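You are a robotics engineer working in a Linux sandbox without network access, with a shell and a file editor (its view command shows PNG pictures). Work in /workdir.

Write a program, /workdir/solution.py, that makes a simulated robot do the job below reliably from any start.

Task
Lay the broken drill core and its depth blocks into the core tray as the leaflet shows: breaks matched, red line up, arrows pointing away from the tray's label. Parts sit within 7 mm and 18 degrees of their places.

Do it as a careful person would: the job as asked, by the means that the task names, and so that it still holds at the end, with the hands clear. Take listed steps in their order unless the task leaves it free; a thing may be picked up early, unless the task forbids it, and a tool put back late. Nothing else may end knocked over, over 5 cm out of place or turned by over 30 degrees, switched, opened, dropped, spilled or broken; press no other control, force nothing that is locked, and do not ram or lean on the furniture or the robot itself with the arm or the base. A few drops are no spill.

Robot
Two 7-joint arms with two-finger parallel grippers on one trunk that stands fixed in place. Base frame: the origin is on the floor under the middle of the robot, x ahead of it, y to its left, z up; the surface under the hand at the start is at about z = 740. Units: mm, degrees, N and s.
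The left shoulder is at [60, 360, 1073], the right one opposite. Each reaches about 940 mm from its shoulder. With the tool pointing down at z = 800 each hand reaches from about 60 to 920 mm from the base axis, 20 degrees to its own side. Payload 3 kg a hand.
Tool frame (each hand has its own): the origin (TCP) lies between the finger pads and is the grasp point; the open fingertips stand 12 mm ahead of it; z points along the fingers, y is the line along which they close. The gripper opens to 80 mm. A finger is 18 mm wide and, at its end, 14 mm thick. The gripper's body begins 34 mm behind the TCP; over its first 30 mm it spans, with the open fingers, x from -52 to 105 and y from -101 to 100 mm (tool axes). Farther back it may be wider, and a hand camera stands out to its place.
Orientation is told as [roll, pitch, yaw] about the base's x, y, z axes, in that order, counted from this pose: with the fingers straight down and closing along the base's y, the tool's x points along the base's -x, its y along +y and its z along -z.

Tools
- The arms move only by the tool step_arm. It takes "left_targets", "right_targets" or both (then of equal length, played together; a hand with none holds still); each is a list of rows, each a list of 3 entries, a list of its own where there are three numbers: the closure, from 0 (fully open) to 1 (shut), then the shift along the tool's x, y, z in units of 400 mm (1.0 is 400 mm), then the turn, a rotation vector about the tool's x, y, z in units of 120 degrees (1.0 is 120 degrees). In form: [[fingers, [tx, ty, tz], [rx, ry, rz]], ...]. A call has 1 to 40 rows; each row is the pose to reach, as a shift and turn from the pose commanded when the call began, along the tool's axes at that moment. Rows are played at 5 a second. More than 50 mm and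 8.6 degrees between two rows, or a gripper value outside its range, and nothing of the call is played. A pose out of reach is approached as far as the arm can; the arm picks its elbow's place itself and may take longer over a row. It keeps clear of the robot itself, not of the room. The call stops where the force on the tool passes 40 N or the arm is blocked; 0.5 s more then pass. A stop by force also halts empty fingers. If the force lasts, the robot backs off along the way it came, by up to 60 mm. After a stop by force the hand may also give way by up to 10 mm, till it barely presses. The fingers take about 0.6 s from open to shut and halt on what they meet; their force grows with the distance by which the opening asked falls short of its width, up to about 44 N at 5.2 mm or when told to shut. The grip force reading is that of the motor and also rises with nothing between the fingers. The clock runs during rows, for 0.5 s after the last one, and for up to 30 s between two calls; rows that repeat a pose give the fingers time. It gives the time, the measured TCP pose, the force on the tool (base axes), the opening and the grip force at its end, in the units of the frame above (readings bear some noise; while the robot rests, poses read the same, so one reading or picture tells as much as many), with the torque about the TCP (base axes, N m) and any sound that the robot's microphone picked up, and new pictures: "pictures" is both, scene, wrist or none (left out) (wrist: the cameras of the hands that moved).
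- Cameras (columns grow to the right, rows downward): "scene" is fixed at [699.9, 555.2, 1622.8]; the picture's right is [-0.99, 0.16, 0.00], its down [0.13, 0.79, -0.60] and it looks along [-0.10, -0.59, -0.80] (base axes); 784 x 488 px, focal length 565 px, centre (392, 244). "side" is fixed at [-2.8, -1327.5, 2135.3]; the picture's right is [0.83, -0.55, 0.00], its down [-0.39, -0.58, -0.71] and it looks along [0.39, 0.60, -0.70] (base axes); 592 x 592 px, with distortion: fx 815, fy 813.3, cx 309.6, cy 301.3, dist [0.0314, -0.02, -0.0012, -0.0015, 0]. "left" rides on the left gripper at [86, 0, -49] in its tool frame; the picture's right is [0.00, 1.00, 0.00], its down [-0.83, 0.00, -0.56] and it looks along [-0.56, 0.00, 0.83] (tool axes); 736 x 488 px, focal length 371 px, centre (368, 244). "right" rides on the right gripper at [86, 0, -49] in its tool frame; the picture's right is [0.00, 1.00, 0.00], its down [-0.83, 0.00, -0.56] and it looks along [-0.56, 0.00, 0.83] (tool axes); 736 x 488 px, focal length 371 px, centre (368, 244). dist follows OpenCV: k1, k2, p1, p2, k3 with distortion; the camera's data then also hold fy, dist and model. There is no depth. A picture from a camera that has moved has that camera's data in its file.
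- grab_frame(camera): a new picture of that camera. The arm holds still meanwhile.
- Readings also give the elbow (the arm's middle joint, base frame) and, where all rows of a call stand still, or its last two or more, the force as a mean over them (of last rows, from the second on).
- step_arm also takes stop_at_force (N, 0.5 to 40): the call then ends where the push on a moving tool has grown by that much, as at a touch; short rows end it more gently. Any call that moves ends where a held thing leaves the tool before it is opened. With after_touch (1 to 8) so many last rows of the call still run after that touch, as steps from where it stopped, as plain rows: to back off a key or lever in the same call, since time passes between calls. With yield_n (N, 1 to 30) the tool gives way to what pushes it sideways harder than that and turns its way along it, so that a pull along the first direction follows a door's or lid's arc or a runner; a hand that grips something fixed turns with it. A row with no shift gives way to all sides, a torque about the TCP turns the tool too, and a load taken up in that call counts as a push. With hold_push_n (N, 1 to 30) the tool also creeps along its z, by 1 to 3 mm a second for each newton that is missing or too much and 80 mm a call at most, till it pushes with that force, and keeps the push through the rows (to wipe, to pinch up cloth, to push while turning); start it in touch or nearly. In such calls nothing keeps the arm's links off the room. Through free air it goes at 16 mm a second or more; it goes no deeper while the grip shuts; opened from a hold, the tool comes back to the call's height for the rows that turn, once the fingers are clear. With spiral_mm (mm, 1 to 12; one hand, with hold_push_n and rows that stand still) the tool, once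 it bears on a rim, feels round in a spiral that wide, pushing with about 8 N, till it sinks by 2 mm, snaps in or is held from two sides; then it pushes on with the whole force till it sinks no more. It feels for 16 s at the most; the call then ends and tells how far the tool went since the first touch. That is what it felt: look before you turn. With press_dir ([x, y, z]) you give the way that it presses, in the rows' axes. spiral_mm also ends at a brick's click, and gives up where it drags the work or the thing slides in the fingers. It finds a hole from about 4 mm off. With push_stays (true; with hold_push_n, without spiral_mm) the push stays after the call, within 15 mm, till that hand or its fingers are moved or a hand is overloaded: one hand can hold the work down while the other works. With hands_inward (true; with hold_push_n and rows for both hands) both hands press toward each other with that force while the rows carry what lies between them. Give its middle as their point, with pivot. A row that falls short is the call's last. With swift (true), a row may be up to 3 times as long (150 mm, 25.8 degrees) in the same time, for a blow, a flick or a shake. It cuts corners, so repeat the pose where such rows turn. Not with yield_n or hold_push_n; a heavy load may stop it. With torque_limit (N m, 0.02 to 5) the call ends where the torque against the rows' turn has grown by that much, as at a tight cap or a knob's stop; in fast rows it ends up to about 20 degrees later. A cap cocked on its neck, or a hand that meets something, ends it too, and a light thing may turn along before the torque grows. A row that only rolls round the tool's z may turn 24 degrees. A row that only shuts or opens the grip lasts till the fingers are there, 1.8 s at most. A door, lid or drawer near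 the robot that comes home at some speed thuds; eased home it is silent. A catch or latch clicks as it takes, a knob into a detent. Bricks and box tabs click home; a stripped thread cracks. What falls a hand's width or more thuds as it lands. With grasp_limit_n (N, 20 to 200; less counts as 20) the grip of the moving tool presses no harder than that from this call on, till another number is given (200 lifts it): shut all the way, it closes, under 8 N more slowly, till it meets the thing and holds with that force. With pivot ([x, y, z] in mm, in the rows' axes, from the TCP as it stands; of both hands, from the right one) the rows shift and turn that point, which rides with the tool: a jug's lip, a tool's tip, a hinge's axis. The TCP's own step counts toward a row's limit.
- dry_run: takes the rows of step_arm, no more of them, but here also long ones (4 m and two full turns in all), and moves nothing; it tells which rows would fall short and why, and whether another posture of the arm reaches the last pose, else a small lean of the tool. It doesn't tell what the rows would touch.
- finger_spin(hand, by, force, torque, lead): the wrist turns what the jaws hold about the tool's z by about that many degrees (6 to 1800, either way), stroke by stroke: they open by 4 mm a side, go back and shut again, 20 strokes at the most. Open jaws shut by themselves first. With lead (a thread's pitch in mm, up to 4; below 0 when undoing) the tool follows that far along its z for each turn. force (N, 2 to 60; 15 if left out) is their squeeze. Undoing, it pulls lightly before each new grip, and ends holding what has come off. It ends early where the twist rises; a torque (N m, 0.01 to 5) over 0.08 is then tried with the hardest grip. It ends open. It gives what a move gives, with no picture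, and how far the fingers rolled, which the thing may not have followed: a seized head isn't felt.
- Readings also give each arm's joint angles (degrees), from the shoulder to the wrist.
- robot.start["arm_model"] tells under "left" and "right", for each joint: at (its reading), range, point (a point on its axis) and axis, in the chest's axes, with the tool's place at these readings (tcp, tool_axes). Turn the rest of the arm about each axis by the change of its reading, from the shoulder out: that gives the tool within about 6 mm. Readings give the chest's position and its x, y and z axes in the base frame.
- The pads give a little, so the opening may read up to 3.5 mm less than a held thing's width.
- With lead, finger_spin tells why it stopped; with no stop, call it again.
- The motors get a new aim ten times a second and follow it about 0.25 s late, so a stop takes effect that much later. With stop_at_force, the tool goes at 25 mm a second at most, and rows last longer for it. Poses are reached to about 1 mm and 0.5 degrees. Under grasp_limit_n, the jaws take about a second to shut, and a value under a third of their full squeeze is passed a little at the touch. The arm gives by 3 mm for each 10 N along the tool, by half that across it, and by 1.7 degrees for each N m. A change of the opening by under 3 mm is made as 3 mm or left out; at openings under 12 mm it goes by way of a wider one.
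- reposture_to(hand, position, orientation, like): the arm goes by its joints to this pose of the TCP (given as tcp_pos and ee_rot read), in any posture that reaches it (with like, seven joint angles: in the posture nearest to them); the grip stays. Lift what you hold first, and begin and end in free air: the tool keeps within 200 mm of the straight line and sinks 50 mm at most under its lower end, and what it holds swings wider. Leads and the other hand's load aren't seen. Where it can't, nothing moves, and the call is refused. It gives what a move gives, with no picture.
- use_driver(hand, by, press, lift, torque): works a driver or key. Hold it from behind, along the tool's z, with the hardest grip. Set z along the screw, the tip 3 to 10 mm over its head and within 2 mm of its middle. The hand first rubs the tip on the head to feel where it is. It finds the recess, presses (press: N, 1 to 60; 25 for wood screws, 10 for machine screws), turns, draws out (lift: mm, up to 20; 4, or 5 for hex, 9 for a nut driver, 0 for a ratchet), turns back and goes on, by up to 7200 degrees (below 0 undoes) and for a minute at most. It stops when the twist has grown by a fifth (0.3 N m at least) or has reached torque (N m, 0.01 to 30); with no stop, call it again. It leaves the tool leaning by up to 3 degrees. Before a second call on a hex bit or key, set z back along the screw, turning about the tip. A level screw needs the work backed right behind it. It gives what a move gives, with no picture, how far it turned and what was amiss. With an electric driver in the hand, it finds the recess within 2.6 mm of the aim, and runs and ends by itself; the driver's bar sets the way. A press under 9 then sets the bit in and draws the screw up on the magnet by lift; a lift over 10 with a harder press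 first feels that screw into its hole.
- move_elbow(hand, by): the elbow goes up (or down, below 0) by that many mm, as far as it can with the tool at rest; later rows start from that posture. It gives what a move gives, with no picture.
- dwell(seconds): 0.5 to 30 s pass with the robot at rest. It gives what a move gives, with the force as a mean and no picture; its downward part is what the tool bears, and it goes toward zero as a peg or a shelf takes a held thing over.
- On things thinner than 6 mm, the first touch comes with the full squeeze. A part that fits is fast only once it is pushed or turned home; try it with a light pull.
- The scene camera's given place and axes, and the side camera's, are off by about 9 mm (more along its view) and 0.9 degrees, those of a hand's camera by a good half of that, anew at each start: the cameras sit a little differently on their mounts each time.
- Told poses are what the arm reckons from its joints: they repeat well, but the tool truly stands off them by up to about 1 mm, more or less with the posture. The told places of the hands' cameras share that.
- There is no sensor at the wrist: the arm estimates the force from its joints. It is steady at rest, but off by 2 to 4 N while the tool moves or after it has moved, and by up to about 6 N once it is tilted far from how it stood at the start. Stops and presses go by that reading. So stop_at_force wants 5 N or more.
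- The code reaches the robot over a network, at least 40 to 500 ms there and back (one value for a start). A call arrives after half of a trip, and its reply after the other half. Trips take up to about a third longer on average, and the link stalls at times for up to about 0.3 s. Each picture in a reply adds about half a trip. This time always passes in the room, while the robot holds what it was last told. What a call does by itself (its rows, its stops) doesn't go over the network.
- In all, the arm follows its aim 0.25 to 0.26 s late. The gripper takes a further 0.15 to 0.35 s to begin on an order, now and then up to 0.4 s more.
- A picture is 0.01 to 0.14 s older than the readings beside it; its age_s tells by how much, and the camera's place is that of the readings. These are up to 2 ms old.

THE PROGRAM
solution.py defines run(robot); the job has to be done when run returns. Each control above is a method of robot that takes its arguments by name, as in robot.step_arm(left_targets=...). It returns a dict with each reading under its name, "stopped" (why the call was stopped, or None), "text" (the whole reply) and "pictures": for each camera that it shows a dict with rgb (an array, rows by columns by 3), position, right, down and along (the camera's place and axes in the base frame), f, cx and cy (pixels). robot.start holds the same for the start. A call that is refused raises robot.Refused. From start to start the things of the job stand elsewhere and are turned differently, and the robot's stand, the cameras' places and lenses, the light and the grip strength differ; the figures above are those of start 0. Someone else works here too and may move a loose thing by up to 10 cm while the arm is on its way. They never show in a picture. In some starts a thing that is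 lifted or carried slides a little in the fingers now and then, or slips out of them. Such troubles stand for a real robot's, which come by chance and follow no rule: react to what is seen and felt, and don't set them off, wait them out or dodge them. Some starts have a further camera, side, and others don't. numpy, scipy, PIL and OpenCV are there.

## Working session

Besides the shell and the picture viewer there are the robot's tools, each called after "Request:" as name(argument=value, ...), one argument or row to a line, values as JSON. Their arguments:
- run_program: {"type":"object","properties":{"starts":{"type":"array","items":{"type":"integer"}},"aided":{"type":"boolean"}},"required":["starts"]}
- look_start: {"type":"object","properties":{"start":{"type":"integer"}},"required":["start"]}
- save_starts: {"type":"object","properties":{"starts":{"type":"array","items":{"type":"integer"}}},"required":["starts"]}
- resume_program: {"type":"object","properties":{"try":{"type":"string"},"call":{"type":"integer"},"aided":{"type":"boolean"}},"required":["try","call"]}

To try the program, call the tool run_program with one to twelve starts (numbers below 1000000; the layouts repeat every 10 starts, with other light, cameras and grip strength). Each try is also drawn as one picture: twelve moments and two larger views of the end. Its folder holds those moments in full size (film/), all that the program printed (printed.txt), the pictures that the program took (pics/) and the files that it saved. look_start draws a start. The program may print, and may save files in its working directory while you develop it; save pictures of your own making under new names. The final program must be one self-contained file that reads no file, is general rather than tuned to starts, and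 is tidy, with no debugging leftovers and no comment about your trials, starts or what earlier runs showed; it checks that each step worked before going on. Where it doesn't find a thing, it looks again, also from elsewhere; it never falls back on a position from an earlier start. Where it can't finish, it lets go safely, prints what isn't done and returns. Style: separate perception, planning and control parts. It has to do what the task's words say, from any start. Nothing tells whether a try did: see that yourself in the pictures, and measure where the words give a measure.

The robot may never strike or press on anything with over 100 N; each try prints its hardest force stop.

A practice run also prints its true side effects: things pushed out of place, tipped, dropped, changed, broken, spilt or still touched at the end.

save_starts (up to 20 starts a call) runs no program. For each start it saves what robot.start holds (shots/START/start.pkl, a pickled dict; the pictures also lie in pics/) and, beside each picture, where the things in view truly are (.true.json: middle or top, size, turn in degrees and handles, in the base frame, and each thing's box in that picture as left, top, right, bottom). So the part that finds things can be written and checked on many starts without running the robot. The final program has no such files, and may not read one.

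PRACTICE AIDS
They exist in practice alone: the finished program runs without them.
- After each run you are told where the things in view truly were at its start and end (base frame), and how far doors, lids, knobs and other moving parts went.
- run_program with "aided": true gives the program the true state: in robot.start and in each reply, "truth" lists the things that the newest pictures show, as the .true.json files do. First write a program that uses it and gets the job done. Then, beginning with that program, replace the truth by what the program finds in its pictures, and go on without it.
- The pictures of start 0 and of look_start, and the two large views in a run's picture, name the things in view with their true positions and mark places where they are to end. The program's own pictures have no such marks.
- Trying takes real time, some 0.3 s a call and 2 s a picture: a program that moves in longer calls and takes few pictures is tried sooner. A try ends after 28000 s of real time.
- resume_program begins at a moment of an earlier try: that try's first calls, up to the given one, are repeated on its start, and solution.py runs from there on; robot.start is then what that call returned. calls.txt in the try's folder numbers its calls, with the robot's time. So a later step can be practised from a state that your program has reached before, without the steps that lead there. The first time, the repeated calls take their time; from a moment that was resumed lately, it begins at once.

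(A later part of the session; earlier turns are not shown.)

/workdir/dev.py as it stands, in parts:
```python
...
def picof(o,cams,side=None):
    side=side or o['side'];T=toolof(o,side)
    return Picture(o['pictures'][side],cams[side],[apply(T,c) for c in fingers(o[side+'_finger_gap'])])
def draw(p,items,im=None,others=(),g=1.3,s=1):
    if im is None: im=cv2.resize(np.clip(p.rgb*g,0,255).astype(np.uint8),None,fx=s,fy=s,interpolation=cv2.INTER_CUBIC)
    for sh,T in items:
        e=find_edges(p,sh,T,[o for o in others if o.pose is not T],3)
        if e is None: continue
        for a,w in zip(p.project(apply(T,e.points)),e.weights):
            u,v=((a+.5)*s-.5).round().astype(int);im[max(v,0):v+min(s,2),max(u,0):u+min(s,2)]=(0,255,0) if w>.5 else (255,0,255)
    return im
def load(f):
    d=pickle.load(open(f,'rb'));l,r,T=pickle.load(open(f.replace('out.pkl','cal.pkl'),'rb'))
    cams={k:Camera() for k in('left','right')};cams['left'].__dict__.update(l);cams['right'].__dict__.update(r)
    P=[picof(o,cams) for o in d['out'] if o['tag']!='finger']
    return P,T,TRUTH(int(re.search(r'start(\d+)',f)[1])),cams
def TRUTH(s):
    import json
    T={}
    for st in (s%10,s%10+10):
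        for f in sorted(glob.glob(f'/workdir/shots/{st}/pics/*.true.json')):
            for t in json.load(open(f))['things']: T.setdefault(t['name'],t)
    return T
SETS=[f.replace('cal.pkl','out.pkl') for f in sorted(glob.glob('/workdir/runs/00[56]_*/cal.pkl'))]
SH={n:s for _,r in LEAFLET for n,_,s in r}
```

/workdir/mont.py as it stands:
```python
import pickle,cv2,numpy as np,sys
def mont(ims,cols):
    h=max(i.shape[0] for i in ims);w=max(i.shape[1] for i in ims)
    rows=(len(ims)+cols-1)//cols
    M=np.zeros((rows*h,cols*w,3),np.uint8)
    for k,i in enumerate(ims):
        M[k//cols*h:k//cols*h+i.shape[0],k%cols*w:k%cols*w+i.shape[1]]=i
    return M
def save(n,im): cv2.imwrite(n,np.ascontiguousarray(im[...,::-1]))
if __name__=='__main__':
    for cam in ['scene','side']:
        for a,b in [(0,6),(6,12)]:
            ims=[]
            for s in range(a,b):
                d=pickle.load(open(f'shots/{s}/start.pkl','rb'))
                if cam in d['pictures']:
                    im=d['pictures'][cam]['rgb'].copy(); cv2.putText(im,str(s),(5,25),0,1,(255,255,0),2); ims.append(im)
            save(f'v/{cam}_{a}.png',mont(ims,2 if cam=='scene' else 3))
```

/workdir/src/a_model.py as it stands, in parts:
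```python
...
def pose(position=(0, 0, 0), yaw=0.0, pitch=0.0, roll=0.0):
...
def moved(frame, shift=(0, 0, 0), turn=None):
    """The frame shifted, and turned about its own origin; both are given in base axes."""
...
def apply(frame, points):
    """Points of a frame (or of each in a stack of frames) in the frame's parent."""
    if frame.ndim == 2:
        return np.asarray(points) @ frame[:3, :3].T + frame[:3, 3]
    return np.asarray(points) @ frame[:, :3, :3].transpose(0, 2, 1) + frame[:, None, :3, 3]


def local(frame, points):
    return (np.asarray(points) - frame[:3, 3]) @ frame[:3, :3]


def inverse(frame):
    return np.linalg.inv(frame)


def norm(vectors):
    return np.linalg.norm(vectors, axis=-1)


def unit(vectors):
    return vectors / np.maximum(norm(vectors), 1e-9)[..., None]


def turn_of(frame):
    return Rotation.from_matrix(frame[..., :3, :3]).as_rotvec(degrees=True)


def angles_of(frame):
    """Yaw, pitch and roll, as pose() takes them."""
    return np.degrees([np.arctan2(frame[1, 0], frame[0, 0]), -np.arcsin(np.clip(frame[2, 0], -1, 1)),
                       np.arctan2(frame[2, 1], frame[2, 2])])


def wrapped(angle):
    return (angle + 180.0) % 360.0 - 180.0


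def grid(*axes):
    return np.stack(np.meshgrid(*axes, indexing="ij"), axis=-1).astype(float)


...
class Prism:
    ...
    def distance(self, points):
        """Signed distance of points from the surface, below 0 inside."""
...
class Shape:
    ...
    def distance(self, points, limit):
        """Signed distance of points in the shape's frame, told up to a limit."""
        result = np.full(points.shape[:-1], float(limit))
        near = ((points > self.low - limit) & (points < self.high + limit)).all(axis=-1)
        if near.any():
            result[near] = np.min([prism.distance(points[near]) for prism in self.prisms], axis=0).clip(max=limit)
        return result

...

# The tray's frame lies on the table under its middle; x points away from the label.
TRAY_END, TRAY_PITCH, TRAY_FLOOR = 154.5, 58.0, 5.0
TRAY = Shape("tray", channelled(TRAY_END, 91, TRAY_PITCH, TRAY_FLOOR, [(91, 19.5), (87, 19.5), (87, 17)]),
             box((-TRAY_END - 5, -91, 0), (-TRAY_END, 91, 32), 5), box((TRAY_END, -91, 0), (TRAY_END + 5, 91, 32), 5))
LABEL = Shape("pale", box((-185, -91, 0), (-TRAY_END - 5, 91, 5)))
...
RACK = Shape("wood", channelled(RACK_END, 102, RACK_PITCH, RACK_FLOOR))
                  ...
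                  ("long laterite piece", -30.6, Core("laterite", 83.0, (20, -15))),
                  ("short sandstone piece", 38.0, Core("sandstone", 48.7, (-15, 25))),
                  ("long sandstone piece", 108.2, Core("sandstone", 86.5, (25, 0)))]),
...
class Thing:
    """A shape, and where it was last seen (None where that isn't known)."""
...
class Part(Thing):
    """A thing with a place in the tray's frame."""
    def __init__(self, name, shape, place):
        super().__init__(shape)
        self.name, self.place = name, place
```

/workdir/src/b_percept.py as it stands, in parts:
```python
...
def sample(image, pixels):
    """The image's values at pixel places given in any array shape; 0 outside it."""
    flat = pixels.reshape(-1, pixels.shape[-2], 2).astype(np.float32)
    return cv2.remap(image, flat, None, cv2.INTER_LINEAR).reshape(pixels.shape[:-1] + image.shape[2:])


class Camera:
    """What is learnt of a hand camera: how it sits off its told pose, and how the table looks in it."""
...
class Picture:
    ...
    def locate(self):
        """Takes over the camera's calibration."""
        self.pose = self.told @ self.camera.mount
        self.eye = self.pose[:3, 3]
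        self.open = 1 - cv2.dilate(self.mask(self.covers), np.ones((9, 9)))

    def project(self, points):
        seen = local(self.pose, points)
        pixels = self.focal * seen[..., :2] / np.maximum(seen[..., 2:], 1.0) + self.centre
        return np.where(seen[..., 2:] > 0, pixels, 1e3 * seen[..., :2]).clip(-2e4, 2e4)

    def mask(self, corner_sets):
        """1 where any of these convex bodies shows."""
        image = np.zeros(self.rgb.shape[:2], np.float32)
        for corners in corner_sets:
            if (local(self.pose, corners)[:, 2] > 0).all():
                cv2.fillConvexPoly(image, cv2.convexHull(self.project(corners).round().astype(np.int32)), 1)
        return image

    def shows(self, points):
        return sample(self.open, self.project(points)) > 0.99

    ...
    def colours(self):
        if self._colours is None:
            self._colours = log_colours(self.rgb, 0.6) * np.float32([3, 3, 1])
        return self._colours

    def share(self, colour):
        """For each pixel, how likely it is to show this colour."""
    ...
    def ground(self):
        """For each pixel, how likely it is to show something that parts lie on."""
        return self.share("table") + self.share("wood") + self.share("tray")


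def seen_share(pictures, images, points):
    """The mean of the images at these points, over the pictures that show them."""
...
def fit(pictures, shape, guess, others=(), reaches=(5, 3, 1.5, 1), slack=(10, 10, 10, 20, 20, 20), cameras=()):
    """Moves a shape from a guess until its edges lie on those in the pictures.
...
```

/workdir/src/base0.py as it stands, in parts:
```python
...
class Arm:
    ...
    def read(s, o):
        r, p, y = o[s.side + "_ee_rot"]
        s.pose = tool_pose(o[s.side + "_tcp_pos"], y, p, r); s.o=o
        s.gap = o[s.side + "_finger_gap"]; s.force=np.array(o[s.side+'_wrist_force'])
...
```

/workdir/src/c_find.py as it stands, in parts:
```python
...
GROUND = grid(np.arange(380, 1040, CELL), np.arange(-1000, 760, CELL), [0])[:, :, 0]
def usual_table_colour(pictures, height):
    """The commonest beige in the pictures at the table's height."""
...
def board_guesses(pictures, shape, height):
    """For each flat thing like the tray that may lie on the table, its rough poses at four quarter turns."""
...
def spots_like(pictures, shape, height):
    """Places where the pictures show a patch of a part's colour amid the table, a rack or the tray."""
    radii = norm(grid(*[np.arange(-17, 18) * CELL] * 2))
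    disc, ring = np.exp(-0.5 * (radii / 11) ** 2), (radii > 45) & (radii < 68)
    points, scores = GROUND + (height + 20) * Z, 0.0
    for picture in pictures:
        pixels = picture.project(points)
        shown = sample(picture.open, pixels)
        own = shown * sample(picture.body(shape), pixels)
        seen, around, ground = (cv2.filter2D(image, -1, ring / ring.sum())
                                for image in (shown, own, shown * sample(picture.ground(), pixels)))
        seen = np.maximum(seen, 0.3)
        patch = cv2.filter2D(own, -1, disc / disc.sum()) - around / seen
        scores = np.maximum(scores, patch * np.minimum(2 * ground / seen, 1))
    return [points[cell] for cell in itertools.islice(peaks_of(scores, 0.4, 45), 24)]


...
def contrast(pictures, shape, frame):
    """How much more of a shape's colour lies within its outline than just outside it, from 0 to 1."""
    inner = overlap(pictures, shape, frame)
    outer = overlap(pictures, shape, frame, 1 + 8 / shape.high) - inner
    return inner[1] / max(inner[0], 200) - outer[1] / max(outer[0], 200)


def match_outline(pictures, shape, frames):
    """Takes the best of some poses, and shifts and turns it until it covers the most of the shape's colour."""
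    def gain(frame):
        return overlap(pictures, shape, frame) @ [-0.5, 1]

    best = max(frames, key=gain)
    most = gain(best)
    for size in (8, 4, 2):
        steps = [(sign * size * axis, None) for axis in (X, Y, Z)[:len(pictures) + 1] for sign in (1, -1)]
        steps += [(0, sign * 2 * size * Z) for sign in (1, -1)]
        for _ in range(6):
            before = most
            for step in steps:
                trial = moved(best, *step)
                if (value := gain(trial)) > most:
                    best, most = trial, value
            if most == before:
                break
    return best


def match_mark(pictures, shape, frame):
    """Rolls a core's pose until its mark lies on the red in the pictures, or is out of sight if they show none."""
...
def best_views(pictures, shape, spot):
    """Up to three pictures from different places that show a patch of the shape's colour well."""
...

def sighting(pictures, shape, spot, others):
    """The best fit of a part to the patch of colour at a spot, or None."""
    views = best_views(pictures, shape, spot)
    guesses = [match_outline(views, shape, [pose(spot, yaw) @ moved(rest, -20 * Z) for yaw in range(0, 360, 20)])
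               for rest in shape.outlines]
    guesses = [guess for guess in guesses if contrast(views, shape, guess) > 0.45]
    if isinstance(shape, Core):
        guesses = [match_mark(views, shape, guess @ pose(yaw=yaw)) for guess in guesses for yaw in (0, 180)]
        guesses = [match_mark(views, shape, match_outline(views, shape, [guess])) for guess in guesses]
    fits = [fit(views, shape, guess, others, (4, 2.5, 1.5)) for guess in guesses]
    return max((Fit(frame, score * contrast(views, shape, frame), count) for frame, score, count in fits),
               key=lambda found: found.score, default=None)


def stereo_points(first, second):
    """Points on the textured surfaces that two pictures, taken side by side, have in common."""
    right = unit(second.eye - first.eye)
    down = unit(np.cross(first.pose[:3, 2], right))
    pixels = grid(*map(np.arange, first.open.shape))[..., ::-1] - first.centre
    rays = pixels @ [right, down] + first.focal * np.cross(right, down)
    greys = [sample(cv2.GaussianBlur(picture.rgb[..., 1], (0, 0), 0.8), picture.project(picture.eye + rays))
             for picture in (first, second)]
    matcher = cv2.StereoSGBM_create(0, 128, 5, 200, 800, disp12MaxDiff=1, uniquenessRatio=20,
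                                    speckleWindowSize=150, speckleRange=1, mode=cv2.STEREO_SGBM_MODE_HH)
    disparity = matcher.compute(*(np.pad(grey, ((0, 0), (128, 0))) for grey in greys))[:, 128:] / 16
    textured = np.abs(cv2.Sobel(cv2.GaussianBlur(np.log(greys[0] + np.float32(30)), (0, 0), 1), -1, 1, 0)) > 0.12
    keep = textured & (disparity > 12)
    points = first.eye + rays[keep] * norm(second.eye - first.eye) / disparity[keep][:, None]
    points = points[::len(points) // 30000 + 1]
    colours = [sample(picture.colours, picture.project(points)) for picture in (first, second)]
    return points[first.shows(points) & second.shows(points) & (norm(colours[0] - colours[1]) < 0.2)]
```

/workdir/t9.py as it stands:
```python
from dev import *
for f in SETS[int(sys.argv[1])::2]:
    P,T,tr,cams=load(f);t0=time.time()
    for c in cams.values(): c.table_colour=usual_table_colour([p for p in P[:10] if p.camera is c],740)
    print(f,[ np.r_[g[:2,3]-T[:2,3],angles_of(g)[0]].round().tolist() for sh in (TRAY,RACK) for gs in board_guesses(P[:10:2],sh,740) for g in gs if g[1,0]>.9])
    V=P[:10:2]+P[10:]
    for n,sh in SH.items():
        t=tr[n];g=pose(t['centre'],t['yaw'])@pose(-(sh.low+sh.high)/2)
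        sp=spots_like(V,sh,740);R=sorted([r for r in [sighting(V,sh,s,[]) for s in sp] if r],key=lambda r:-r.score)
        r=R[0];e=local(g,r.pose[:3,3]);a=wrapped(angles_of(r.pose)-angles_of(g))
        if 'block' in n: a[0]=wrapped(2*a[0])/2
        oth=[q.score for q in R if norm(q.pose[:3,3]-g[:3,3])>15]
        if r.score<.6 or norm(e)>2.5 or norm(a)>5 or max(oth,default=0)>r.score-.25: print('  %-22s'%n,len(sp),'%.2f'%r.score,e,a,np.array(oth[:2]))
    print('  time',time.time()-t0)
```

View /workdir/v/a.png

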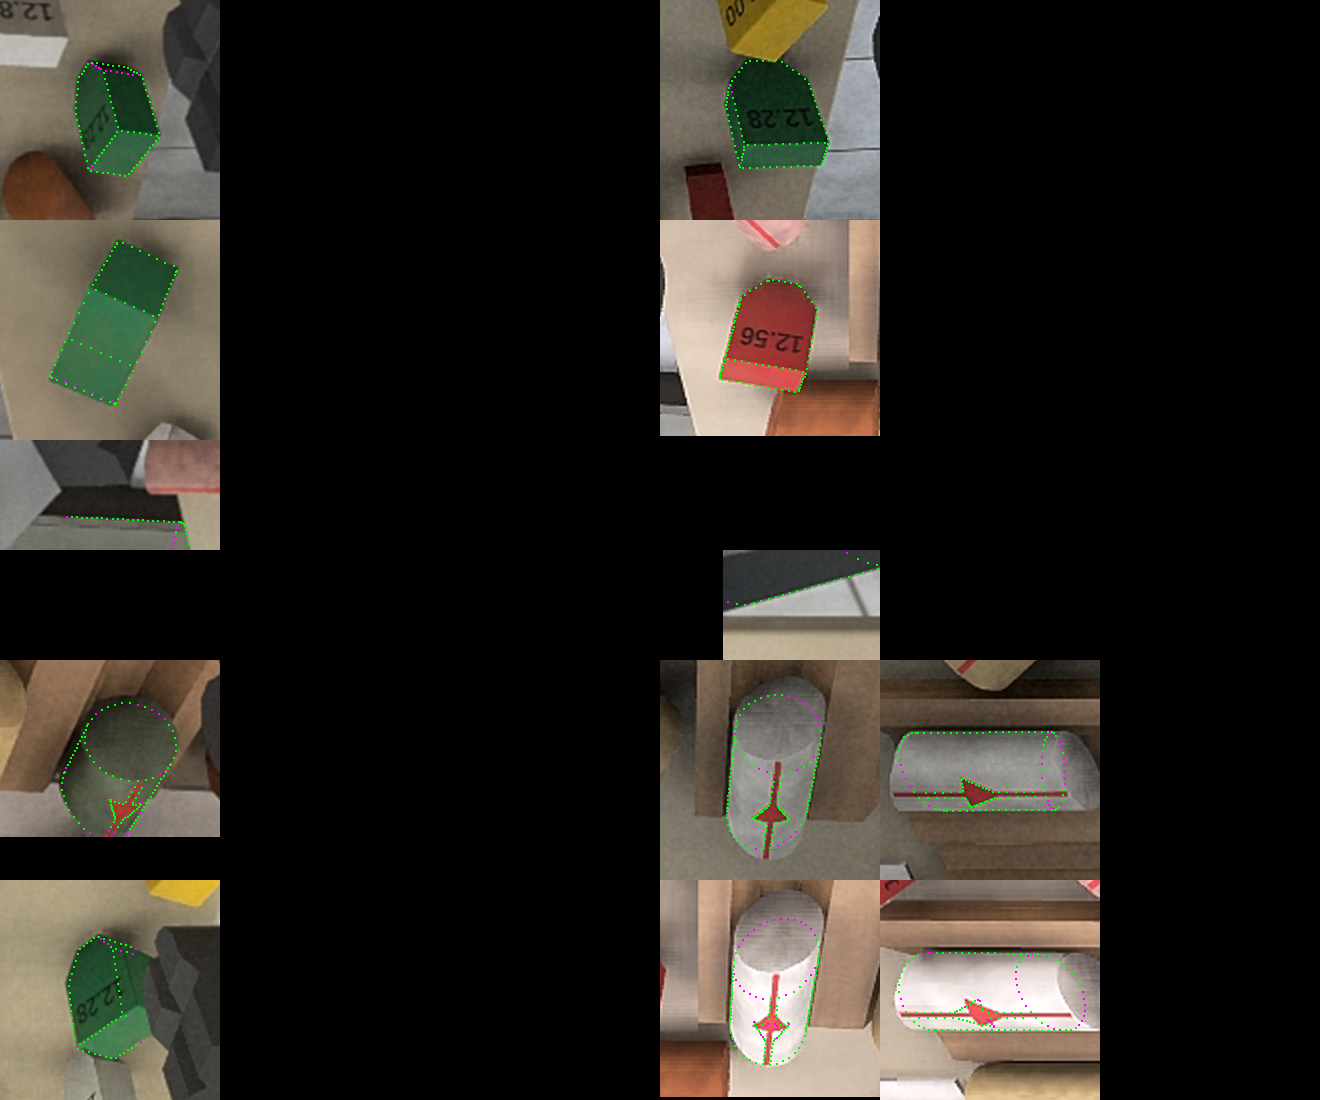

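```bash
cd /workdir && python - <<'E'
s=open('src/c_find.py').read()
s=s.replace('''        shown = sample(picture.open, pixels)
        own = shown''','''        shown = sample(picture.open, pixels) * (unit(picture.eye - points)[..., 2] > 0.42)
        own = shown''')
a=s.index('def sighting');b=s.index('def stereo_points')
s=s[:a]+'''def seen_through(picture, shape, frame):
    """The share of a part's body through which the picture shows the ground; near 0 if the part is there."""
    pixels = picture.project(apply(frame, 0.8 * shape.skin))
    return (sample(picture.open, pixels) * sample(picture.ground(), pixels)).mean()


def fit_part(views, shape, guess, others, **options):
    """Like fit, with a score that also weighs the part's colour and how much of it is in view."""
    frame, score, count = fit(views, shape, guess, others, **options)
    shown = max(view.shows(apply(frame, shape.skin)).mean() for view in views)
    return Fit(frame, score * contrast(views, shape, frame) * np.clip(2 * shown - 0.6, 0, 1), count)


def sighting(pictures, shape, spot, others):
    """The best fit of a part to the patch of colour at a spot."""
    def outline(rest):
        return match_outline(views, shape, [pose(spot, yaw) @ moved(rest, -20 * Z) for yaw in range(0, 360, 20)])

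    views = best_views(pictures, shape, spot)
    spot = np.r_[outline(shape.outlines[0])[:2, 3], spot[2]]
    views = best_views(pictures, shape, spot)
    guesses = [guess for guess in map(outline, shape.outlines) if contrast(views, shape, guess) > 0.4]
    if isinstance(shape, Core):
        guesses = [match_mark(views, shape, guess @ pose(yaw=yaw)) for guess in guesses for yaw in (0, 180)]
        guesses = [match_mark(views, shape, match_outline(views, shape, [guess])) for guess in guesses]
    fits = [fit_part(views, shape, guess, others, reaches=(4, 2.5, 1.5)) for guess in guesses]
    fits = [found for found in fits if all(seen_through(picture, shape, found.pose) < 0.3 for picture in pictures)]
    return max(fits, key=lambda found: found.score, default=Fit(None, 0.0, 0))


'''+s[b:]
open('src/c_find.py','w').write(s)
s=open('t9.py').read()
s=s.replace("for s in sp] if r]","for s in sp] if r.score>0]").replace("oth=[q.score for q in R if norm(q.pose[:3,3]-g[:3,3])>15]","oth=[q.score for q in R if min(norm(q.pose[:3,3]-t['centre']) for t in tr.values())>35];sib=max([q.score for q in R if norm(q.pose[:3,3]-g[:3,3])>15],default=0)").replace("max(oth,default=0)>r.score-.25","max(oth,default=0)>.25").replace("np.array(oth[:2]))","np.array(oth[:2]),'sib %.2f'%sib)")
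s=s.replace("print(f,[ np.r_","0 and print(f,[ np.r_")
open('t9.py','w').write(s)
E
(python t9.py 0 > o0.txt 2>&1 & python t9.py 1 > o1.txt 2>&1; wait; cat o0.txt o1.txt)
```

```text
  yellow depth block     2 0.74 [-0.28  1.15 -0.79] [ 0.92 -0.53 -2.17] [0.32] sib 0.32
  time 29.0706524848938
  long limestone piece   24 0.63 [ 0.2  -0.01  0.95] [-0.06 -0.09  0.89] [0.3  0.27] sib 0.30
  short limestone piece  24 0.47 [-845.73 -210.35    9.55] [-148.35   -0.47    0.11] [0.23 0.23] sib 0.47
  long basalt piece      15 0.59 [-0.31 -0.35  0.32] [ 0.48  0.01 22.28] [0.15 0.14] sib 0.15
  white depth block      24 0.19 [ 28.36 369.79   2.97] [  34.77   -5.45 -178.83] [0.16 0.16] sib 0.19
  time 24.599403619766235
  long limestone piece   24 0.75 [ 1.3  -1.19  1.78] [-0.46 -0.56 -0.29] [0.29 0.27] sib 0.29
  short limestone piece  24 0.42 [-31.75 642.16   1.93] [-10.31  -0.26  -0.38] [0.25 0.22] sib 0.42
  time 25.079962968826294
  yellow depth block     2 0.80 [0.13 0.5  0.48] [-0.03  0.86  0.27] [0.31] sib 0.31
  short laterite piece   7 0.84 [-0.86  0.09  1.46] [ 0.14  0.26 -0.66] [0.25 0.25] sib 0.51
  long laterite piece    7 0.87 [ 0.69  0.14 -0.12] [-0.31 -0.15 -0.33] [0.44 0.44] sib 0.44
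  long limestone piece   24 0.76 [-0.76 -0.44  1.11] [-0.27  0.04 -0.81] [0.31 0.29] sib 0.31
  short limestone piece  24 0.43 [762.42 -50.75   1.16] [-38.06  -0.24  -0.15] [0.22 0.21] sib 0.43
  long basalt piece      15 0.65 [-0.39 -0.57  0.21] [-0.09 -0.22 87.97] [0.18 0.05] sib 0.34
  long granite piece     9 0.44 [-2.59  6.07 -4.78] [178.53   0.98   9.51] [] sib 0.32
  time 26.362212419509888
Traceback (most recent call last):
  File "/workdir/t9.py", line 10, in <module>
    r=R[0];e=local(g,r.pose[:3,3]);a=wrapped(angles_of(r.pose)-angles_of(g))
      ~^^^
IndexError: list index out of range
```

```bash
cd /workdir && cat > t10.py <<'E'
from dev import *
out=[]
def crop(p,sh,T,s=2,w=110):
    im=np.pad(draw(p,[(sh,T)],s=s),((w,w),(w,w),(0,0)));c=(p.project(T[None,:3,3])[0]*s).astype(int).clip(0,[736*s,488*s]);return im[c[1]:c[1]+2*w,c[0]:c[0]+2*w]
for k,n in ((2,'short limestone piece'),(2,'white depth block'),(4,'short limestone piece'),(6,'short limestone piece'),(6,'long granite piece'),(1,'long limestone piece'),(1,'yellow depth block'),(1,'short laterite piece'),(1,'short sandstone piece')):
    P,T,tr,cams=load(SETS[k]);V=P[:10:2]+P[10:];sh=SH[n];t=tr[n];g=pose(t['centre'],t['yaw'])@pose(-(sh.low+sh.high)/2)
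    for c in cams.values(): c.table_colour=usual_table_colour([p for p in P[:10] if p.camera is c],740)
    sp=spots_like(V,sh,740);i=np.argmin([norm(s-g[:3,3]) for s in sp]);s=sp[i];vs=best_views(V,sh,s);r=sighting(V,sh,s,[])
    print(n,i,s-g[:3,3],[P.index(v) for v in vs],round(r.score,2),np.array([seen_through(p,sh,g) for p in V]))
    out+=[crop(v,sh,g) for v in vs]+[np.zeros((2,2,3),np.uint8)]*(3-len(vs))
save('v/a.png',mont(out,6))
E
python t10.py
```

```text
short limestone piece 1 [6.26 5.22 2.  ] [14, 0, 10] 0.0 [0.28 0.14 0.23 0.   0.   0.47 0.   0.   0.   0.2  0.   0.   0.   0.   0.  ]
white depth block 0 [ 1. -3.  0.] [0, 4, 2] 0.0 [0.   0.   0.01 0.   0.   0.   0.46 0.02 0.   0.   0.   0.   0.   0.   0.  ]
short limestone piece 0 [12.27 -2.11  2.  ] [2, 0, 11] 0.0 [0.03 0.01 0.01 0.   0.   0.   0.43 0.   0.   0.   0.   0.   0.   0.   0.  ]
short limestone piece 1 [ 2.77 -1.73  2.  ] [2, 0, 11] 0.0 [0.09 0.01 0.   0.   0.   0.   0.4  0.   0.   0.   0.   0.   0.   0.   0.  ]
long granite piece 0 [12.    2.26 -6.  ] [19, 15, 6] 0.44 [0. 0. 0. 0. 0. 0. 0. 0. 0. 0. 0. 0. 0. 0. 0.]
long limestone piece 2 [ 6.91 -2.48  2.  ] [8, 6] 0.79 [0.   0.   0.   0.06 0.04 0.   0.   0.   0.   0.   0.   0.27 0.   0.   0.  ]
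yellow depth block 0 [ 4. -6.  0.] [18, 12, 4] 0.76 [0. 0. 0. 0. 0. 0. 0. 0. 0. 0. 0. 0. 0. 0. 0.]
short laterite piece 1 [-0.24 -0.46  2.  ] [19, 15, 8] 0.78 [0.   0.   0.   0.02 0.   0.   0.   0.   0.   0.   0.   0.   0.   0.   0.  ]
short sandstone piece 0 [0.48 2.29 2.  ] [12, 13, 11] 0.89 [0.15 0.01 0.14 0.   0.   0.   0.05 0.04 0.01 0.   0.   0.   0.   0.14 0.  ]
```

View /workdir/v/a.png

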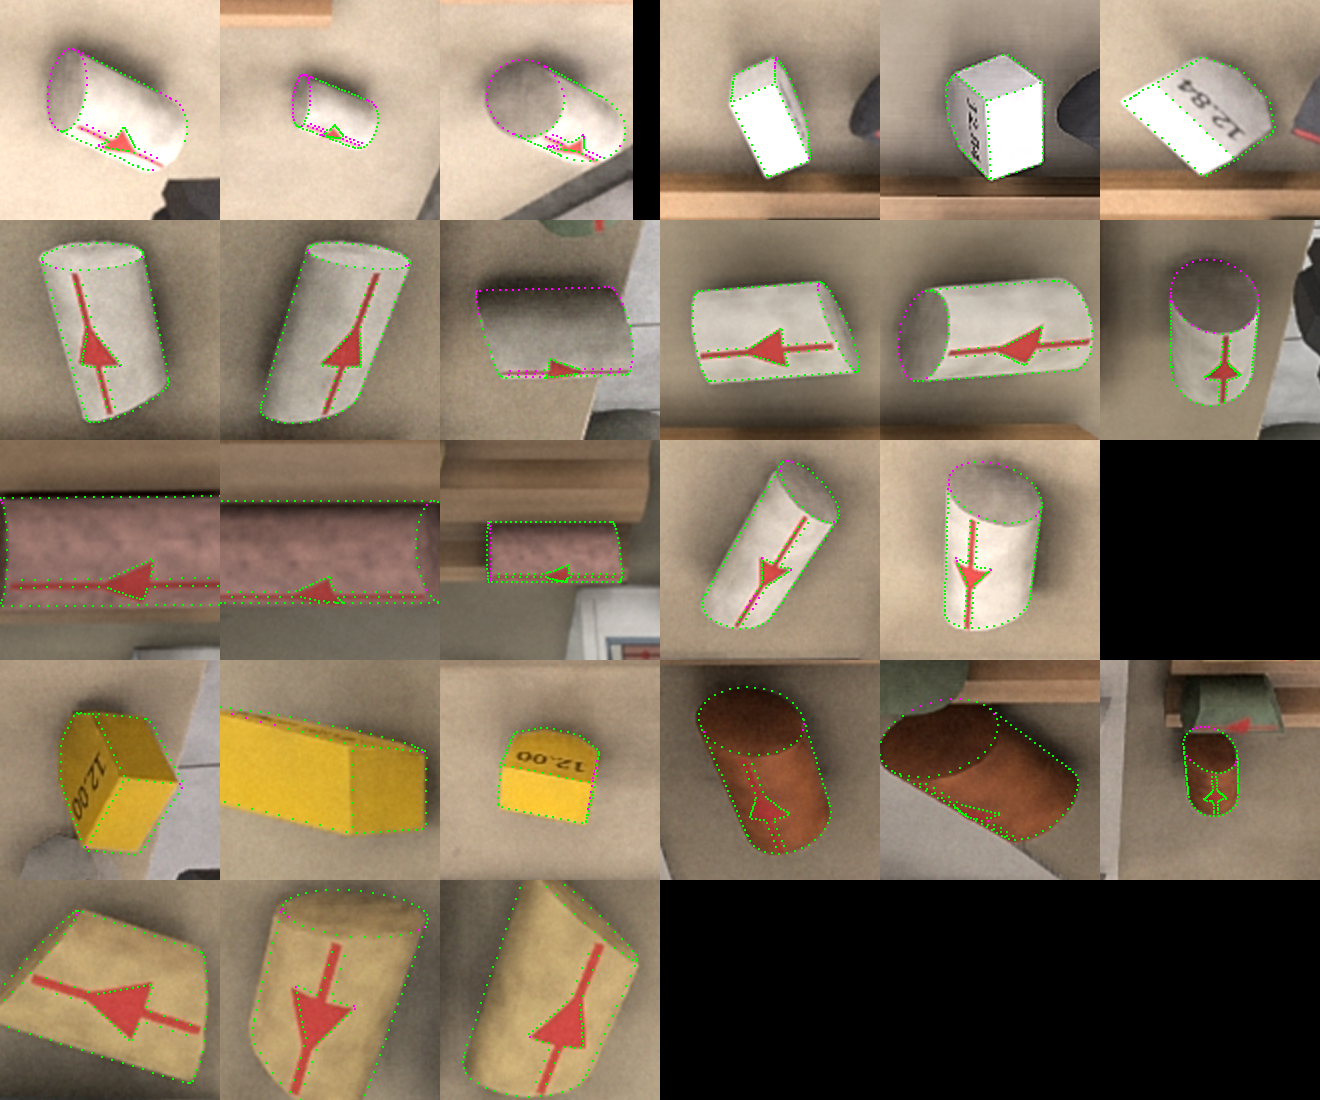

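```bash
cd /workdir && python - <<'E'
s=open('src/c_find.py').read()
s=s.replace('''    pixels = picture.project(apply(frame, 0.8 * shape.skin))
''','''    points = apply(frame, 0.85 * shape.skin)
    pixels = picture.project(points[points[:, 2] >= np.percentile(points[:, 2], 70)])
''').replace("The share of a part's body through","The share of a part's top through")
s=s.replace('''    for size in (8, 4, 2):
        steps = [(sign * size * axis, None) for axis in (X, Y, Z)[:len(pictures) + 1] for sign in (1, -1)]''','''    axes = [X, Y] + [unit(picture.eye - best[:3, 3]) for picture in pictures[:-1]]
    for size in (8, 4, 2):
        steps = [(sign * size * axis, None) for axis in axes for sign in (1, -1)]''')
s=s.replace('''    """Points on the textured surfaces that two pictures, taken side by side, have in common."""''','''    """Points on the textured surfaces in two pictures taken side by side, each with its range."""''')
s=s.replace('''    return points[first.shows(points) & second.shows(points) & (norm(colours[0] - colours[1]) < 0.2)]
''','''    points = points[first.shows(points) & second.shows(points) & (norm(colours[0] - colours[1]) < 0.2)]
    return np.column_stack([points, norm(points - first.eye)])


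def smooth_board(points, ranges, height):
    """Finds the largest leaning board among points. Gives an even mesh over it, and the other points' mask."""
    trios = points[np.random.default_rng(0).integers(len(points), size=(300, 3))]
    normals = unit(np.cross(trios[:, 1] - trios[:, 0], trios[:, 2] - trios[:, 0]))
    counts = (np.abs(points[::5] @ normals.T - (trios[:, 0] * normals).sum(axis=1)) < 4).sum(axis=0)
    counts *= (np.abs(normals[:, 2]) > 0.2) & (np.abs(normals[:, 2]) < 0.8)
    if counts.max() < 400:
        return np.empty((0, 3)), np.ones(len(points), bool)
    middle, normal = trios[counts.argmax(), 0], normals[counts.argmax()]
    for _ in range(6):
        on = np.abs((points - middle) @ normal) < 7
        middle = np.average(points[on], axis=0, weights=ranges[on] ** -4)
        normal = np.linalg.eigh(np.cov(points[on].T, aweights=ranges[on] ** -4))[1][:, 0]
    level = unit(np.cross(Z, normal))
    upward = np.cross(normal, level)
    across = (points - middle) @ level
    strips, borders = np.histogram(across[on], np.arange(-600, 600, 4))
    runs = ndimage.label(ndimage.binary_closing(strips > 0.001 * on.sum(), np.ones(12)))[0]
    low, high = borders[np.flatnonzero(runs == np.bincount(runs, strips)[1:].argmax() + 1)[[0, -1]] + [0, 1]]
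    rise = (np.array([height, max(height + 300, points[on, 2].max())]) - middle[2]) / upward[2]
    mesh = middle + grid(np.arange(low, high + 3, 3), np.arange(*rise, 3)).reshape(-1, 2) @ [level, upward]
    return mesh, (np.abs((points - middle) @ normal) > 45) | (across < low - 20) | (across > high + 20)
''')
open('src/c_find.py','w').write(s)
E
cat > src/d_scene.py <<'E'


class Scene:
    """What is known of the table and of the things on it."""
    SURE = 0.35

    def __init__(self):
        self.parts = [Part(name, shape, pose((x, y, TRAY_FLOOR - shape.low[2])))
                      for y, row in LEAFLET for name, x, shape in row]
        self.tray, self.racks = Thing(TRAY), []
        self.height = TABLE_HEIGHT
        self.bare = np.zeros(GROUND.shape[:2], bool)
        self.obstacles = cKDTree(np.empty((0, 3)))

    def boards(self):
        return [] if self.tray.pose is None else [self.tray, Thing(LABEL, self.tray.pose)] + self.racks

    def things(self, without=None):
        return self.boards() + [part for part in self.parts if part.pose is not None and part is not without]

    def places(self, part):
        return [self.tray.pose @ part.place @ turn for turn in part.shape.alike]

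    def misfit(self, part):
        """How far a part is off its place, in mm and in degrees."""
        if part.pose is None:
            return np.inf, np.inf
        steps = inverse(np.array(self.places(part))) @ part.pose
        return norm(steps[0, :3, 3]), norm(turn_of(steps)).min()

    def find_tray(self, pictures):
        """Finds the tray roughly, and its label's end by the colour."""
        label = grid(np.arange(-182, -164, 3), np.arange(-60, 61, 10), [5]).reshape(-1, 3)
        pale = [picture.share("pale") for picture in pictures]
        self.tray.pose = max(next(board_guesses(pictures, TRAY, self.height), []), default=None,
                             key=lambda guess: seen_share(pictures, pale, apply(guess, label)).mean())
        return self.tray.pose is not None

    def calibrate(self, pictures, cameras):
        """Fits the tray's pose and the cameras' mounts together, from other guesses too if need be."""
        for shift in (0 * Z, -7 * Z, 7 * Z, 8 * X, -8 * X):
            found = fit(pictures, TRAY, moved(self.tray.pose, shift), reaches=(16, 12, 8, 5, 3, 2, 1, 1),
                        slack=(20, 20, 4, 0.05, 0.05, 5), cameras=cameras)
            if found.score > 0.7:
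                self.tray.pose, self.height = found.pose, found.pose[2, 3]
                return True
            for picture in pictures:
                picture.camera.mount = pose()
                picture.locate()
        return False

    def fit_board(self, pictures, shape, guess):
        views = sorted(pictures, key=lambda picture: -picture.shows(apply(guess, shape.corners)).sum())[:4]
        others = [part for part in self.parts if part.pose is not None]
        return fit(views, shape, guess, others, (7, 5, 3, 2, 1.5), (10, 10, 0.3, 0.05, 0.05, 4))

    def find_racks(self, pictures):
        fits = [max((self.fit_board(pictures, RACK, guess) for guess in guesses[:2]), key=lambda found: found.score)
                for guesses in board_guesses(pictures, RACK, self.height)]
        self.racks = [Thing(RACK, found.pose) for found in fits if found.score > 0.25]

    def find_obstacles(self, pairs, pictures):
        """Maps all else that stands up from the table, as a cloud of points."""
        cloud = np.concatenate([stereo_points(*pair) for pair in pairs])
        cloud = cloud[(cloud[:, 2] > self.height + 25) & (cloud[:, 3] < 800)]
        for thing in self.things():
            cloud = cloud[thing.distance(cloud[:, :3], 30) > 25]
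        for picture in pictures if len(cloud) else ():
            clear = cv2.erode(picture.open * (picture.share("table") + picture.share("wood")), np.ones((11, 11)))
            cloud[sample(clear, picture.project(cloud[:, :3])) > 0.8, 3] = 0
        cloud = cloud[cloud[:, 3] > 0]
        if len(cloud):
            mesh, rest = smooth_board(cloud[:, :3], cloud[:, 3], self.height)
            points = cloud[rest, :3]
            points = points[cKDTree(points).query_ball_point(points, 10, return_length=True) >= 12]
            tops = np.unique((points / 5).round() * 5, axis=0)
            columns = (tops[:, None] - np.arange(0, 400, 5)[:, None] * Z).reshape(-1, 3)
            self.obstacles = cKDTree(np.r_[mesh, np.unique(columns[columns[:, 2] > self.height], axis=0)])

    def note_bare_table(self, picture):
        points = GROUND + self.height * Z
        steep = unit(picture.eye - points)[..., 2] > 0.5
        self.bare |= steep & (sample(picture.open * picture.share("table"), picture.project(points)) > 0.7)

    def over_table(self, frame):
        return self.bare[norm(GROUND[..., :2] - frame[:2, 3]) < 25].any() or any(
            board.distance(frame[None, :3, 3], 70)[0] < 70 for board in self.boards())

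    def find_parts(self, pictures):
        """Looks for all parts that have no known pose."""
        missing = [part for part in self.parts if part.pose is None and not part.held]
        sightings = [(sighting(pictures, part.shape, spot, self.things()), part) for part in missing
                     for spot in spots_like(pictures, part.shape, self.height) if self.over_table(pose(spot))]
        for found, part in sorted(sightings, key=lambda pair: -pair[0].score):
            if part.pose is None and found.score > self.SURE and self.over_table(found.pose):
                body = apply(found.pose, 0.6 * part.shape.skin)
                if body[:, 2].min() > self.height and all(thing.distance(body, 1).min() > 0 for thing in self.things()):
                    part.pose = found.pose
E
python - <<'E'
s=open('/workdir/src/a_model.py').read()
s=s.replace("self.name, self.place = name, place","self.name, self.place, self.held = name, place, False")
s=s.replace("# The tray's frame lies","TABLE_HEIGHT = 740.0\n\n# The tray's frame lies")
open('/workdir/src/a_model.py','w').write(s)
s=open('/workdir/src/b_percept.py').read()
s=s.replace('''    flat = pixels.reshape(-1, pixels.shape[-2], 2).astype(np.float32)
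    return cv2.remap(image, flat, None, cv2.INTER_LINEAR).reshape(pixels.shape[:-1] + image.shape[2:])
''','''    count = pixels.size // 2
    rows = np.zeros((count // 64 + 1, 64, 2), np.float32)
    rows.reshape(-1, 2)[:count] = pixels.reshape(-1, 2)
    values = cv2.remap(image, rows, None, cv2.INTER_LINEAR).reshape((-1,) + image.shape[2:])
    return values[:count].reshape(pixels.shape[:-1] + image.shape[2:])
''')
open('/workdir/src/b_percept.py','w').write(s)
E
cat > t9.py <<'E'
from dev import *
ims=[]
for f in SETS[int(sys.argv[1])::2]:
    d=pickle.load(open(f,'rb'));s=int(re.search(r'start(\d+)',f)[1]);tr=TRUTH(s);t0=time.time()
    cams={k:Camera() for k in('left','right')};P=[picof(o,cams) for o in d['out'] if o['tag']!='finger']
    for c in cams.values(): c.table_colour=usual_table_colour([p for p in P[:10] if p.camera is c],740)
    V=P[:10:2]+P[10:];S=Scene();S.find_tray(P[:10:2]);g=S.tray.pose;ok=S.calibrate(V,list(cams.values()));T=S.tray.pose
    for p in V:S.note_bare_table(p)
    S.find_racks(P[:10:2]);t1=time.time();S.find_parts(V);t2=time.time();S.find_obstacles([P[i:i+2] for i in range(0,10,2)],V)
    O=S.obstacles.data;m=O[(O%5!=0).any(1)]-T[:3,3];c=np.linalg.lstsq(np.c_[np.ones(len(m)),m[:,1],m[:,2]-80],m[:,0])[0]
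    print(s,ok,g[:3,3],T[:3,3],angles_of(T)[0].round(1),[(r.pose-T)[:2,3].round(1).tolist() for r in S.racks],'board',c,m[:,1].min().round(),m[:,1].max().round(),len(O),'t %.0f %.0f %.0f'%(t1-t0,t2-t1,time.time()-t2))
    for p in S.parts:
        t=tr[p.name];sh=p.shape;g=pose(t['centre'],t['yaw'])@pose(-(sh.low+sh.high)/2)
        if p.pose is None: print('   MISSING',p.name);continue
        e=local(g,p.pose[:3,3]);a=wrapped(angles_of(p.pose)-angles_of(g))
        if 'block' in p.name: a[0]=wrapped(2*a[0])/2
        if norm(e)>2.5 or norm(a)>4: print('   ',p.name,e,a)
    pts=O[np.argsort(O[:,2])];im=cv2.resize(np.dstack([S.bare*70]*3).astype(np.uint8),None,fx=2,fy=2,interpolation=0)
    for t in S.things(): cv2.polylines(im,[cv2.convexHull(((apply(t.pose,t.shape.corners)[:,1::-1]-[-1000,380])/2).astype(np.int32))],True,(255,255,255))
    col=cv2.applyColorMap(np.clip((pts[:,2]-720)*.8,0,255).astype(np.uint8),cv2.COLORMAP_TURBO)[:,0,::-1]
    for q,k in zip(((pts[:,:2]-[380,-1000])/2).astype(int),col):
        if q.min()>=0: im[q[0]:q[0]+2,q[1]:q[1]+2]=k
    ims.append(im);pickle.dump(dict(tray=T,racks=[r.pose for r in S.racks],parts=[p.pose for p in S.parts],bare=S.bare,obst=O),open(f'v/scene{s%10}.pkl','wb'))
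save(f'v/b{sys.argv[1]}.png',mont(ims,1))
E
(python t9.py 0 > o0.txt 2>&1 & python t9.py 1 > o1.txt 2>&1; wait; cat o0.txt o1.txt); python -c "
from mont import *
save('v/a.png',mont([cv2.imread(f'v/b{i}.png')[...,::-1] for i in (0,1)],2))"
```

```text
1 True [760. -60. 740.] [765.01 -59.37 740.39] -90.0 [[-4.9, 326.0], [-15.0, -307.9]] board [172.54   0.03   0.72] -233.0 -161.0 31279 t 10 25 2
   MISSING long marl piece
   MISSING short marl piece
5 True [ 712. -256.  740.] [ 715.3  -259.94  740.73] -90.1 [[-15.0, 328.2], [-15.0, -308.3]] board [134.6    0.01   0.71] -223.0 206.0 28068 t 9 20 2
   MISSING long sandstone piece
   MISSING long marl piece
    long basalt piece [-0.27 -0.35  0.31] [ 0.45  0.02 22.33]
Traceback (most recent call last):
  File "/workdir/t9.py", line 11, in <module>
    print(s,ok,g[:3,3],T[:3,3],angles_of(T)[0].round(1),[(r.pose-T)[:2,3].round(1).tolist() for r in S.racks],'board',c,m[:,1].min().round(),m[:,1].max().round(),len(O),'t %.0f %.0f %.0f'%(t1-t0,t2-t1,time.time()-t2))
                                                                                                                        ~~~~~~~~~~^^
ValueError: zero-size array to reduction operation minimum which has no identity
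3 False [ 800. -160.  740.] [ 800. -160.  740.] 180.0 [[-47.4, 326.5], [-41.5, -301.9]] board [106.84   0.01   0.6 ] -221.0 209.0 31444 t 15 26 2
    yellow depth block [ 3.98 -3.61  7.53] [ 1.04 -0.54  2.32]
    short laterite piece [ 3.58 -3.59  8.99] [ 0.5  -0.03 -0.42]
    long laterite piece [1.88 2.69 5.85] [-0.41 -0.07 -0.2 ]
   MISSING long sandstone piece
    green depth block [-0.49  1.1   2.77] [-2.48 -1.26 -0.58]
    long marl piece [-6.24  0.18  1.46] [179.1   -0.95   1.93]
    short marl piece [-2.61 -5.04  9.76] [0.77 0.01 0.28]
    long limestone piece [-5.36  0.71  9.69] [0.25 0.03 0.21]
    short limestone piece [ 1.14 -0.71  4.25] [0.04 0.46 0.38]
    red depth block [ 2.32 -1.19  7.83] [ -0.    -0.19 176.38]
    short basalt piece [-3.26 -6.19  8.59] [ 0.68  0.08 -0.14]
    long basalt piece [-0.57 -3.41  2.84] [-0.68  0.58  0.51]
    short granite piece [-1.07  1.22  3.15] [-0.23  0.22 -0.25]
    long granite piece [-2.32 -1.27  1.27] [ 0.9  -1.48 -3.4 ]
    white depth block [2.63 0.95 2.16] [-2.57 -0.1   2.35]
22 True [ 716. -108.  740.] [ 715.2  -109.83  741.59] -90.1 [[-14.7, 327.7], [-15.3, -307.4]] board [-79937.55    135.6     -79.89] 541.0 722.0 51819 t 8 21 2
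   MISSING long sandstone piece
   MISSING short limestone piece
    white depth block [-0.41  0.4   1.73] [ -0.5    1.85 178.79]
27 True [ 708. -156.  740.] [ 715.   -159.4   740.43] -89.9 [[-15.3, 328.0], [-14.9, -307.8]] board [99.05 -0.25  0.5 ] -245.0 -41.0 25635 t 8 23 2
   MISSING long marl piece[ WARN:0@0.011] global loadsave.cpp:275 findDecoder imread_('v/b0.png'): can't open/read file: check file path/integrity
Traceback (most recent call last):
  File "<string>", line 3, in <module>
    save('v/a.png',mont([cv2.imread(f'v/b{i}.png')[...,::-1] for i in (0,1)],2))
                         ~~~~~~~~~~~~~~~~~~~~~~~~~^^^^^^^^^^
TypeError: 'NoneType' object is not subscriptable
```

View /workdir/v/a.png

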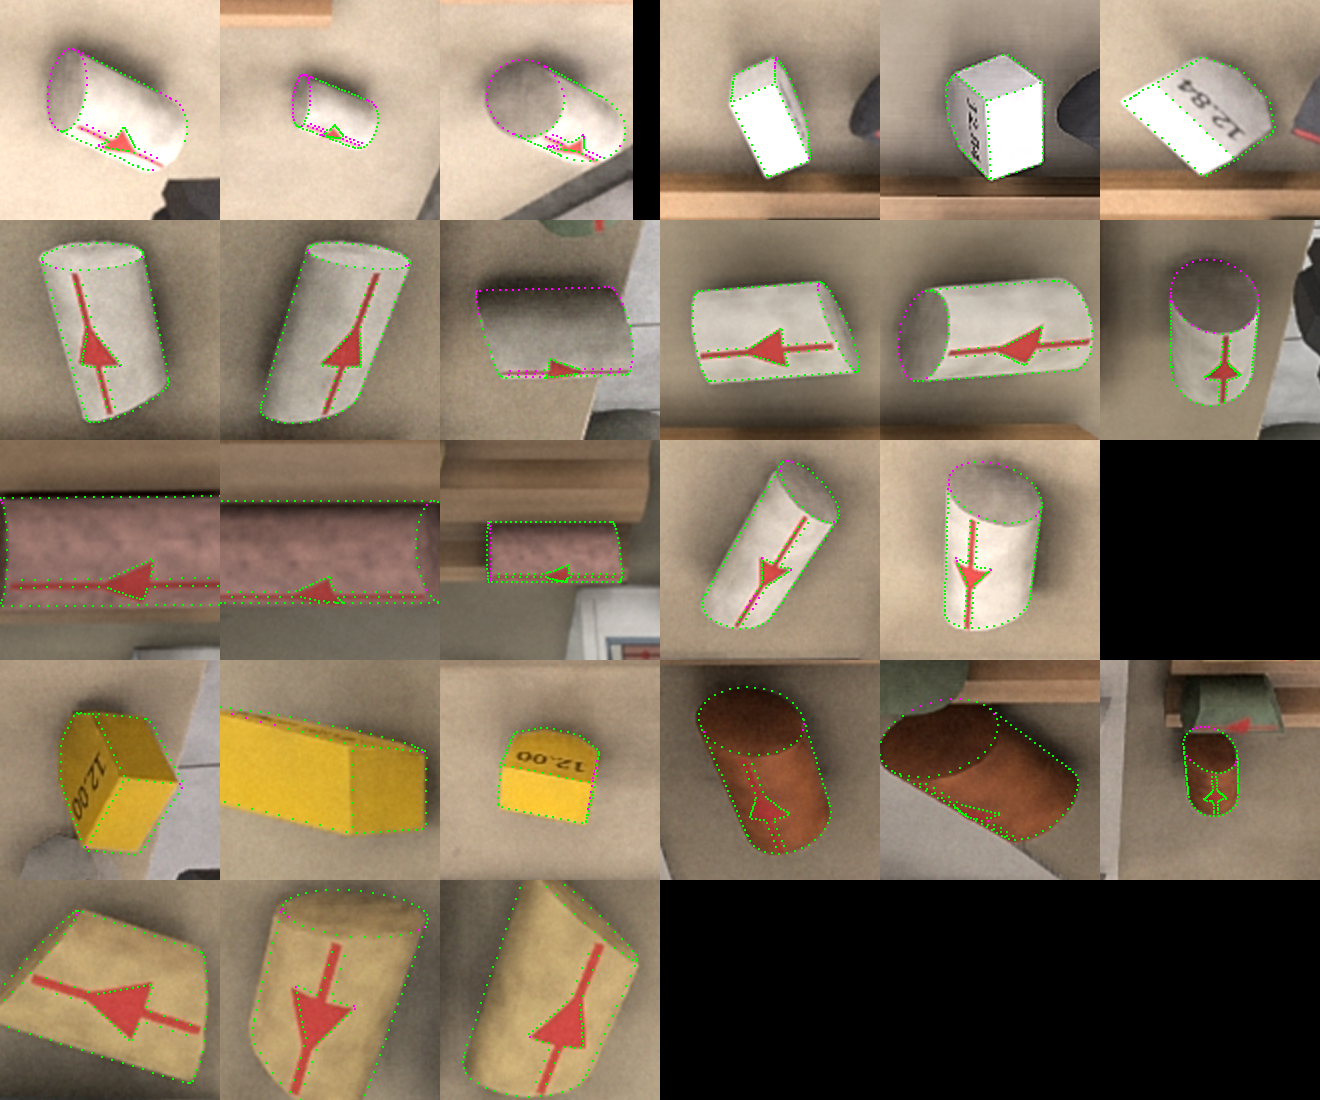

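```bash
cd /workdir && sed -i 's/self.height), \[\]), default=None,/self.height), [])[::2], default=None,/' src/d_scene.py && cat > t10.py <<'E'
from dev import *
P,T,tr,cams=load(SETS[3]);V=P[:10:2]+P[10:]
for c in cams.values(): c.table_colour=usual_table_colour([p for p in P[:10] if p.camera is c],740)
S=Scene();S.tray.pose=T;S.height=T[2,3];S.find_racks(P[:10:2])
for p in V:S.note_bare_table(p)
for n in('long sandstone piece','short limestone piece'):
    sh=SH[n];t=tr[n];g=pose(t['centre'],t['yaw'])@pose(-(sh.low+sh.high)/2)
    for s in spots_like(V,sh,741):
        if norm(s-g[:3,3])<50:
            r=sighting(V,sh,s,S.things());print(n,s,S.over_table(pose(s)),r.score,r.count,r.pose is not None and (r.pose-g)[:3,3],np.array([seen_through(p,sh,g) for p in V]))
cloud=np.concatenate([stereo_points(*P[i:i+2]) for i in range(0,10,2)]);b=cloud[(abs(cloud[:,0]-824-.577*(cloud[:,2]-740))<15)&(cloud[:,2]>780)&(abs(cloud[:,1]+110)<200)];print(len(cloud),len(b))
print([(t.distance(b[:,:3],30)<=25).sum() for t in S.things()])
print([(sample(cv2.erode(p.open*(p.share('table')+p.share('wood')),np.ones((11,11))),p.project(b[:,:3]))>.8).sum() for p in V])
E
python t10.py
```

```text
long sandstone piece [ 708. -464.  761.] True 0.0 0 False [0.   0.   0.24 0.35 0.11 0.   0.   0.   0.   0.   0.01 0.17 0.15 0.   0.17]
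long sandstone piece [ 704. -516.  761.] True 0.0 0 False [0.   0.   0.24 0.35 0.11 0.   0.   0.   0.   0.   0.01 0.17 0.15 0.   0.17]
short limestone piece [860. 368. 761.] True 0.0 0 False [0.11 0.15 0.07 0.   0.   0.01 0.04 0.   0.   0.13 0.   0.   0.   0.   0.  ]
94007 9562
[np.int64(0), np.int64(0), np.int64(0), np.int64(0)]
[np.int64(0), np.int64(0), np.int64(0), np.int64(0), np.int64(0), np.int64(5), np.int64(0), np.int64(0), np.int64(0), np.int64(5), np.int64(5), np.int64(0), np.int64(0), np.int64(0), np.int64(0)]
```

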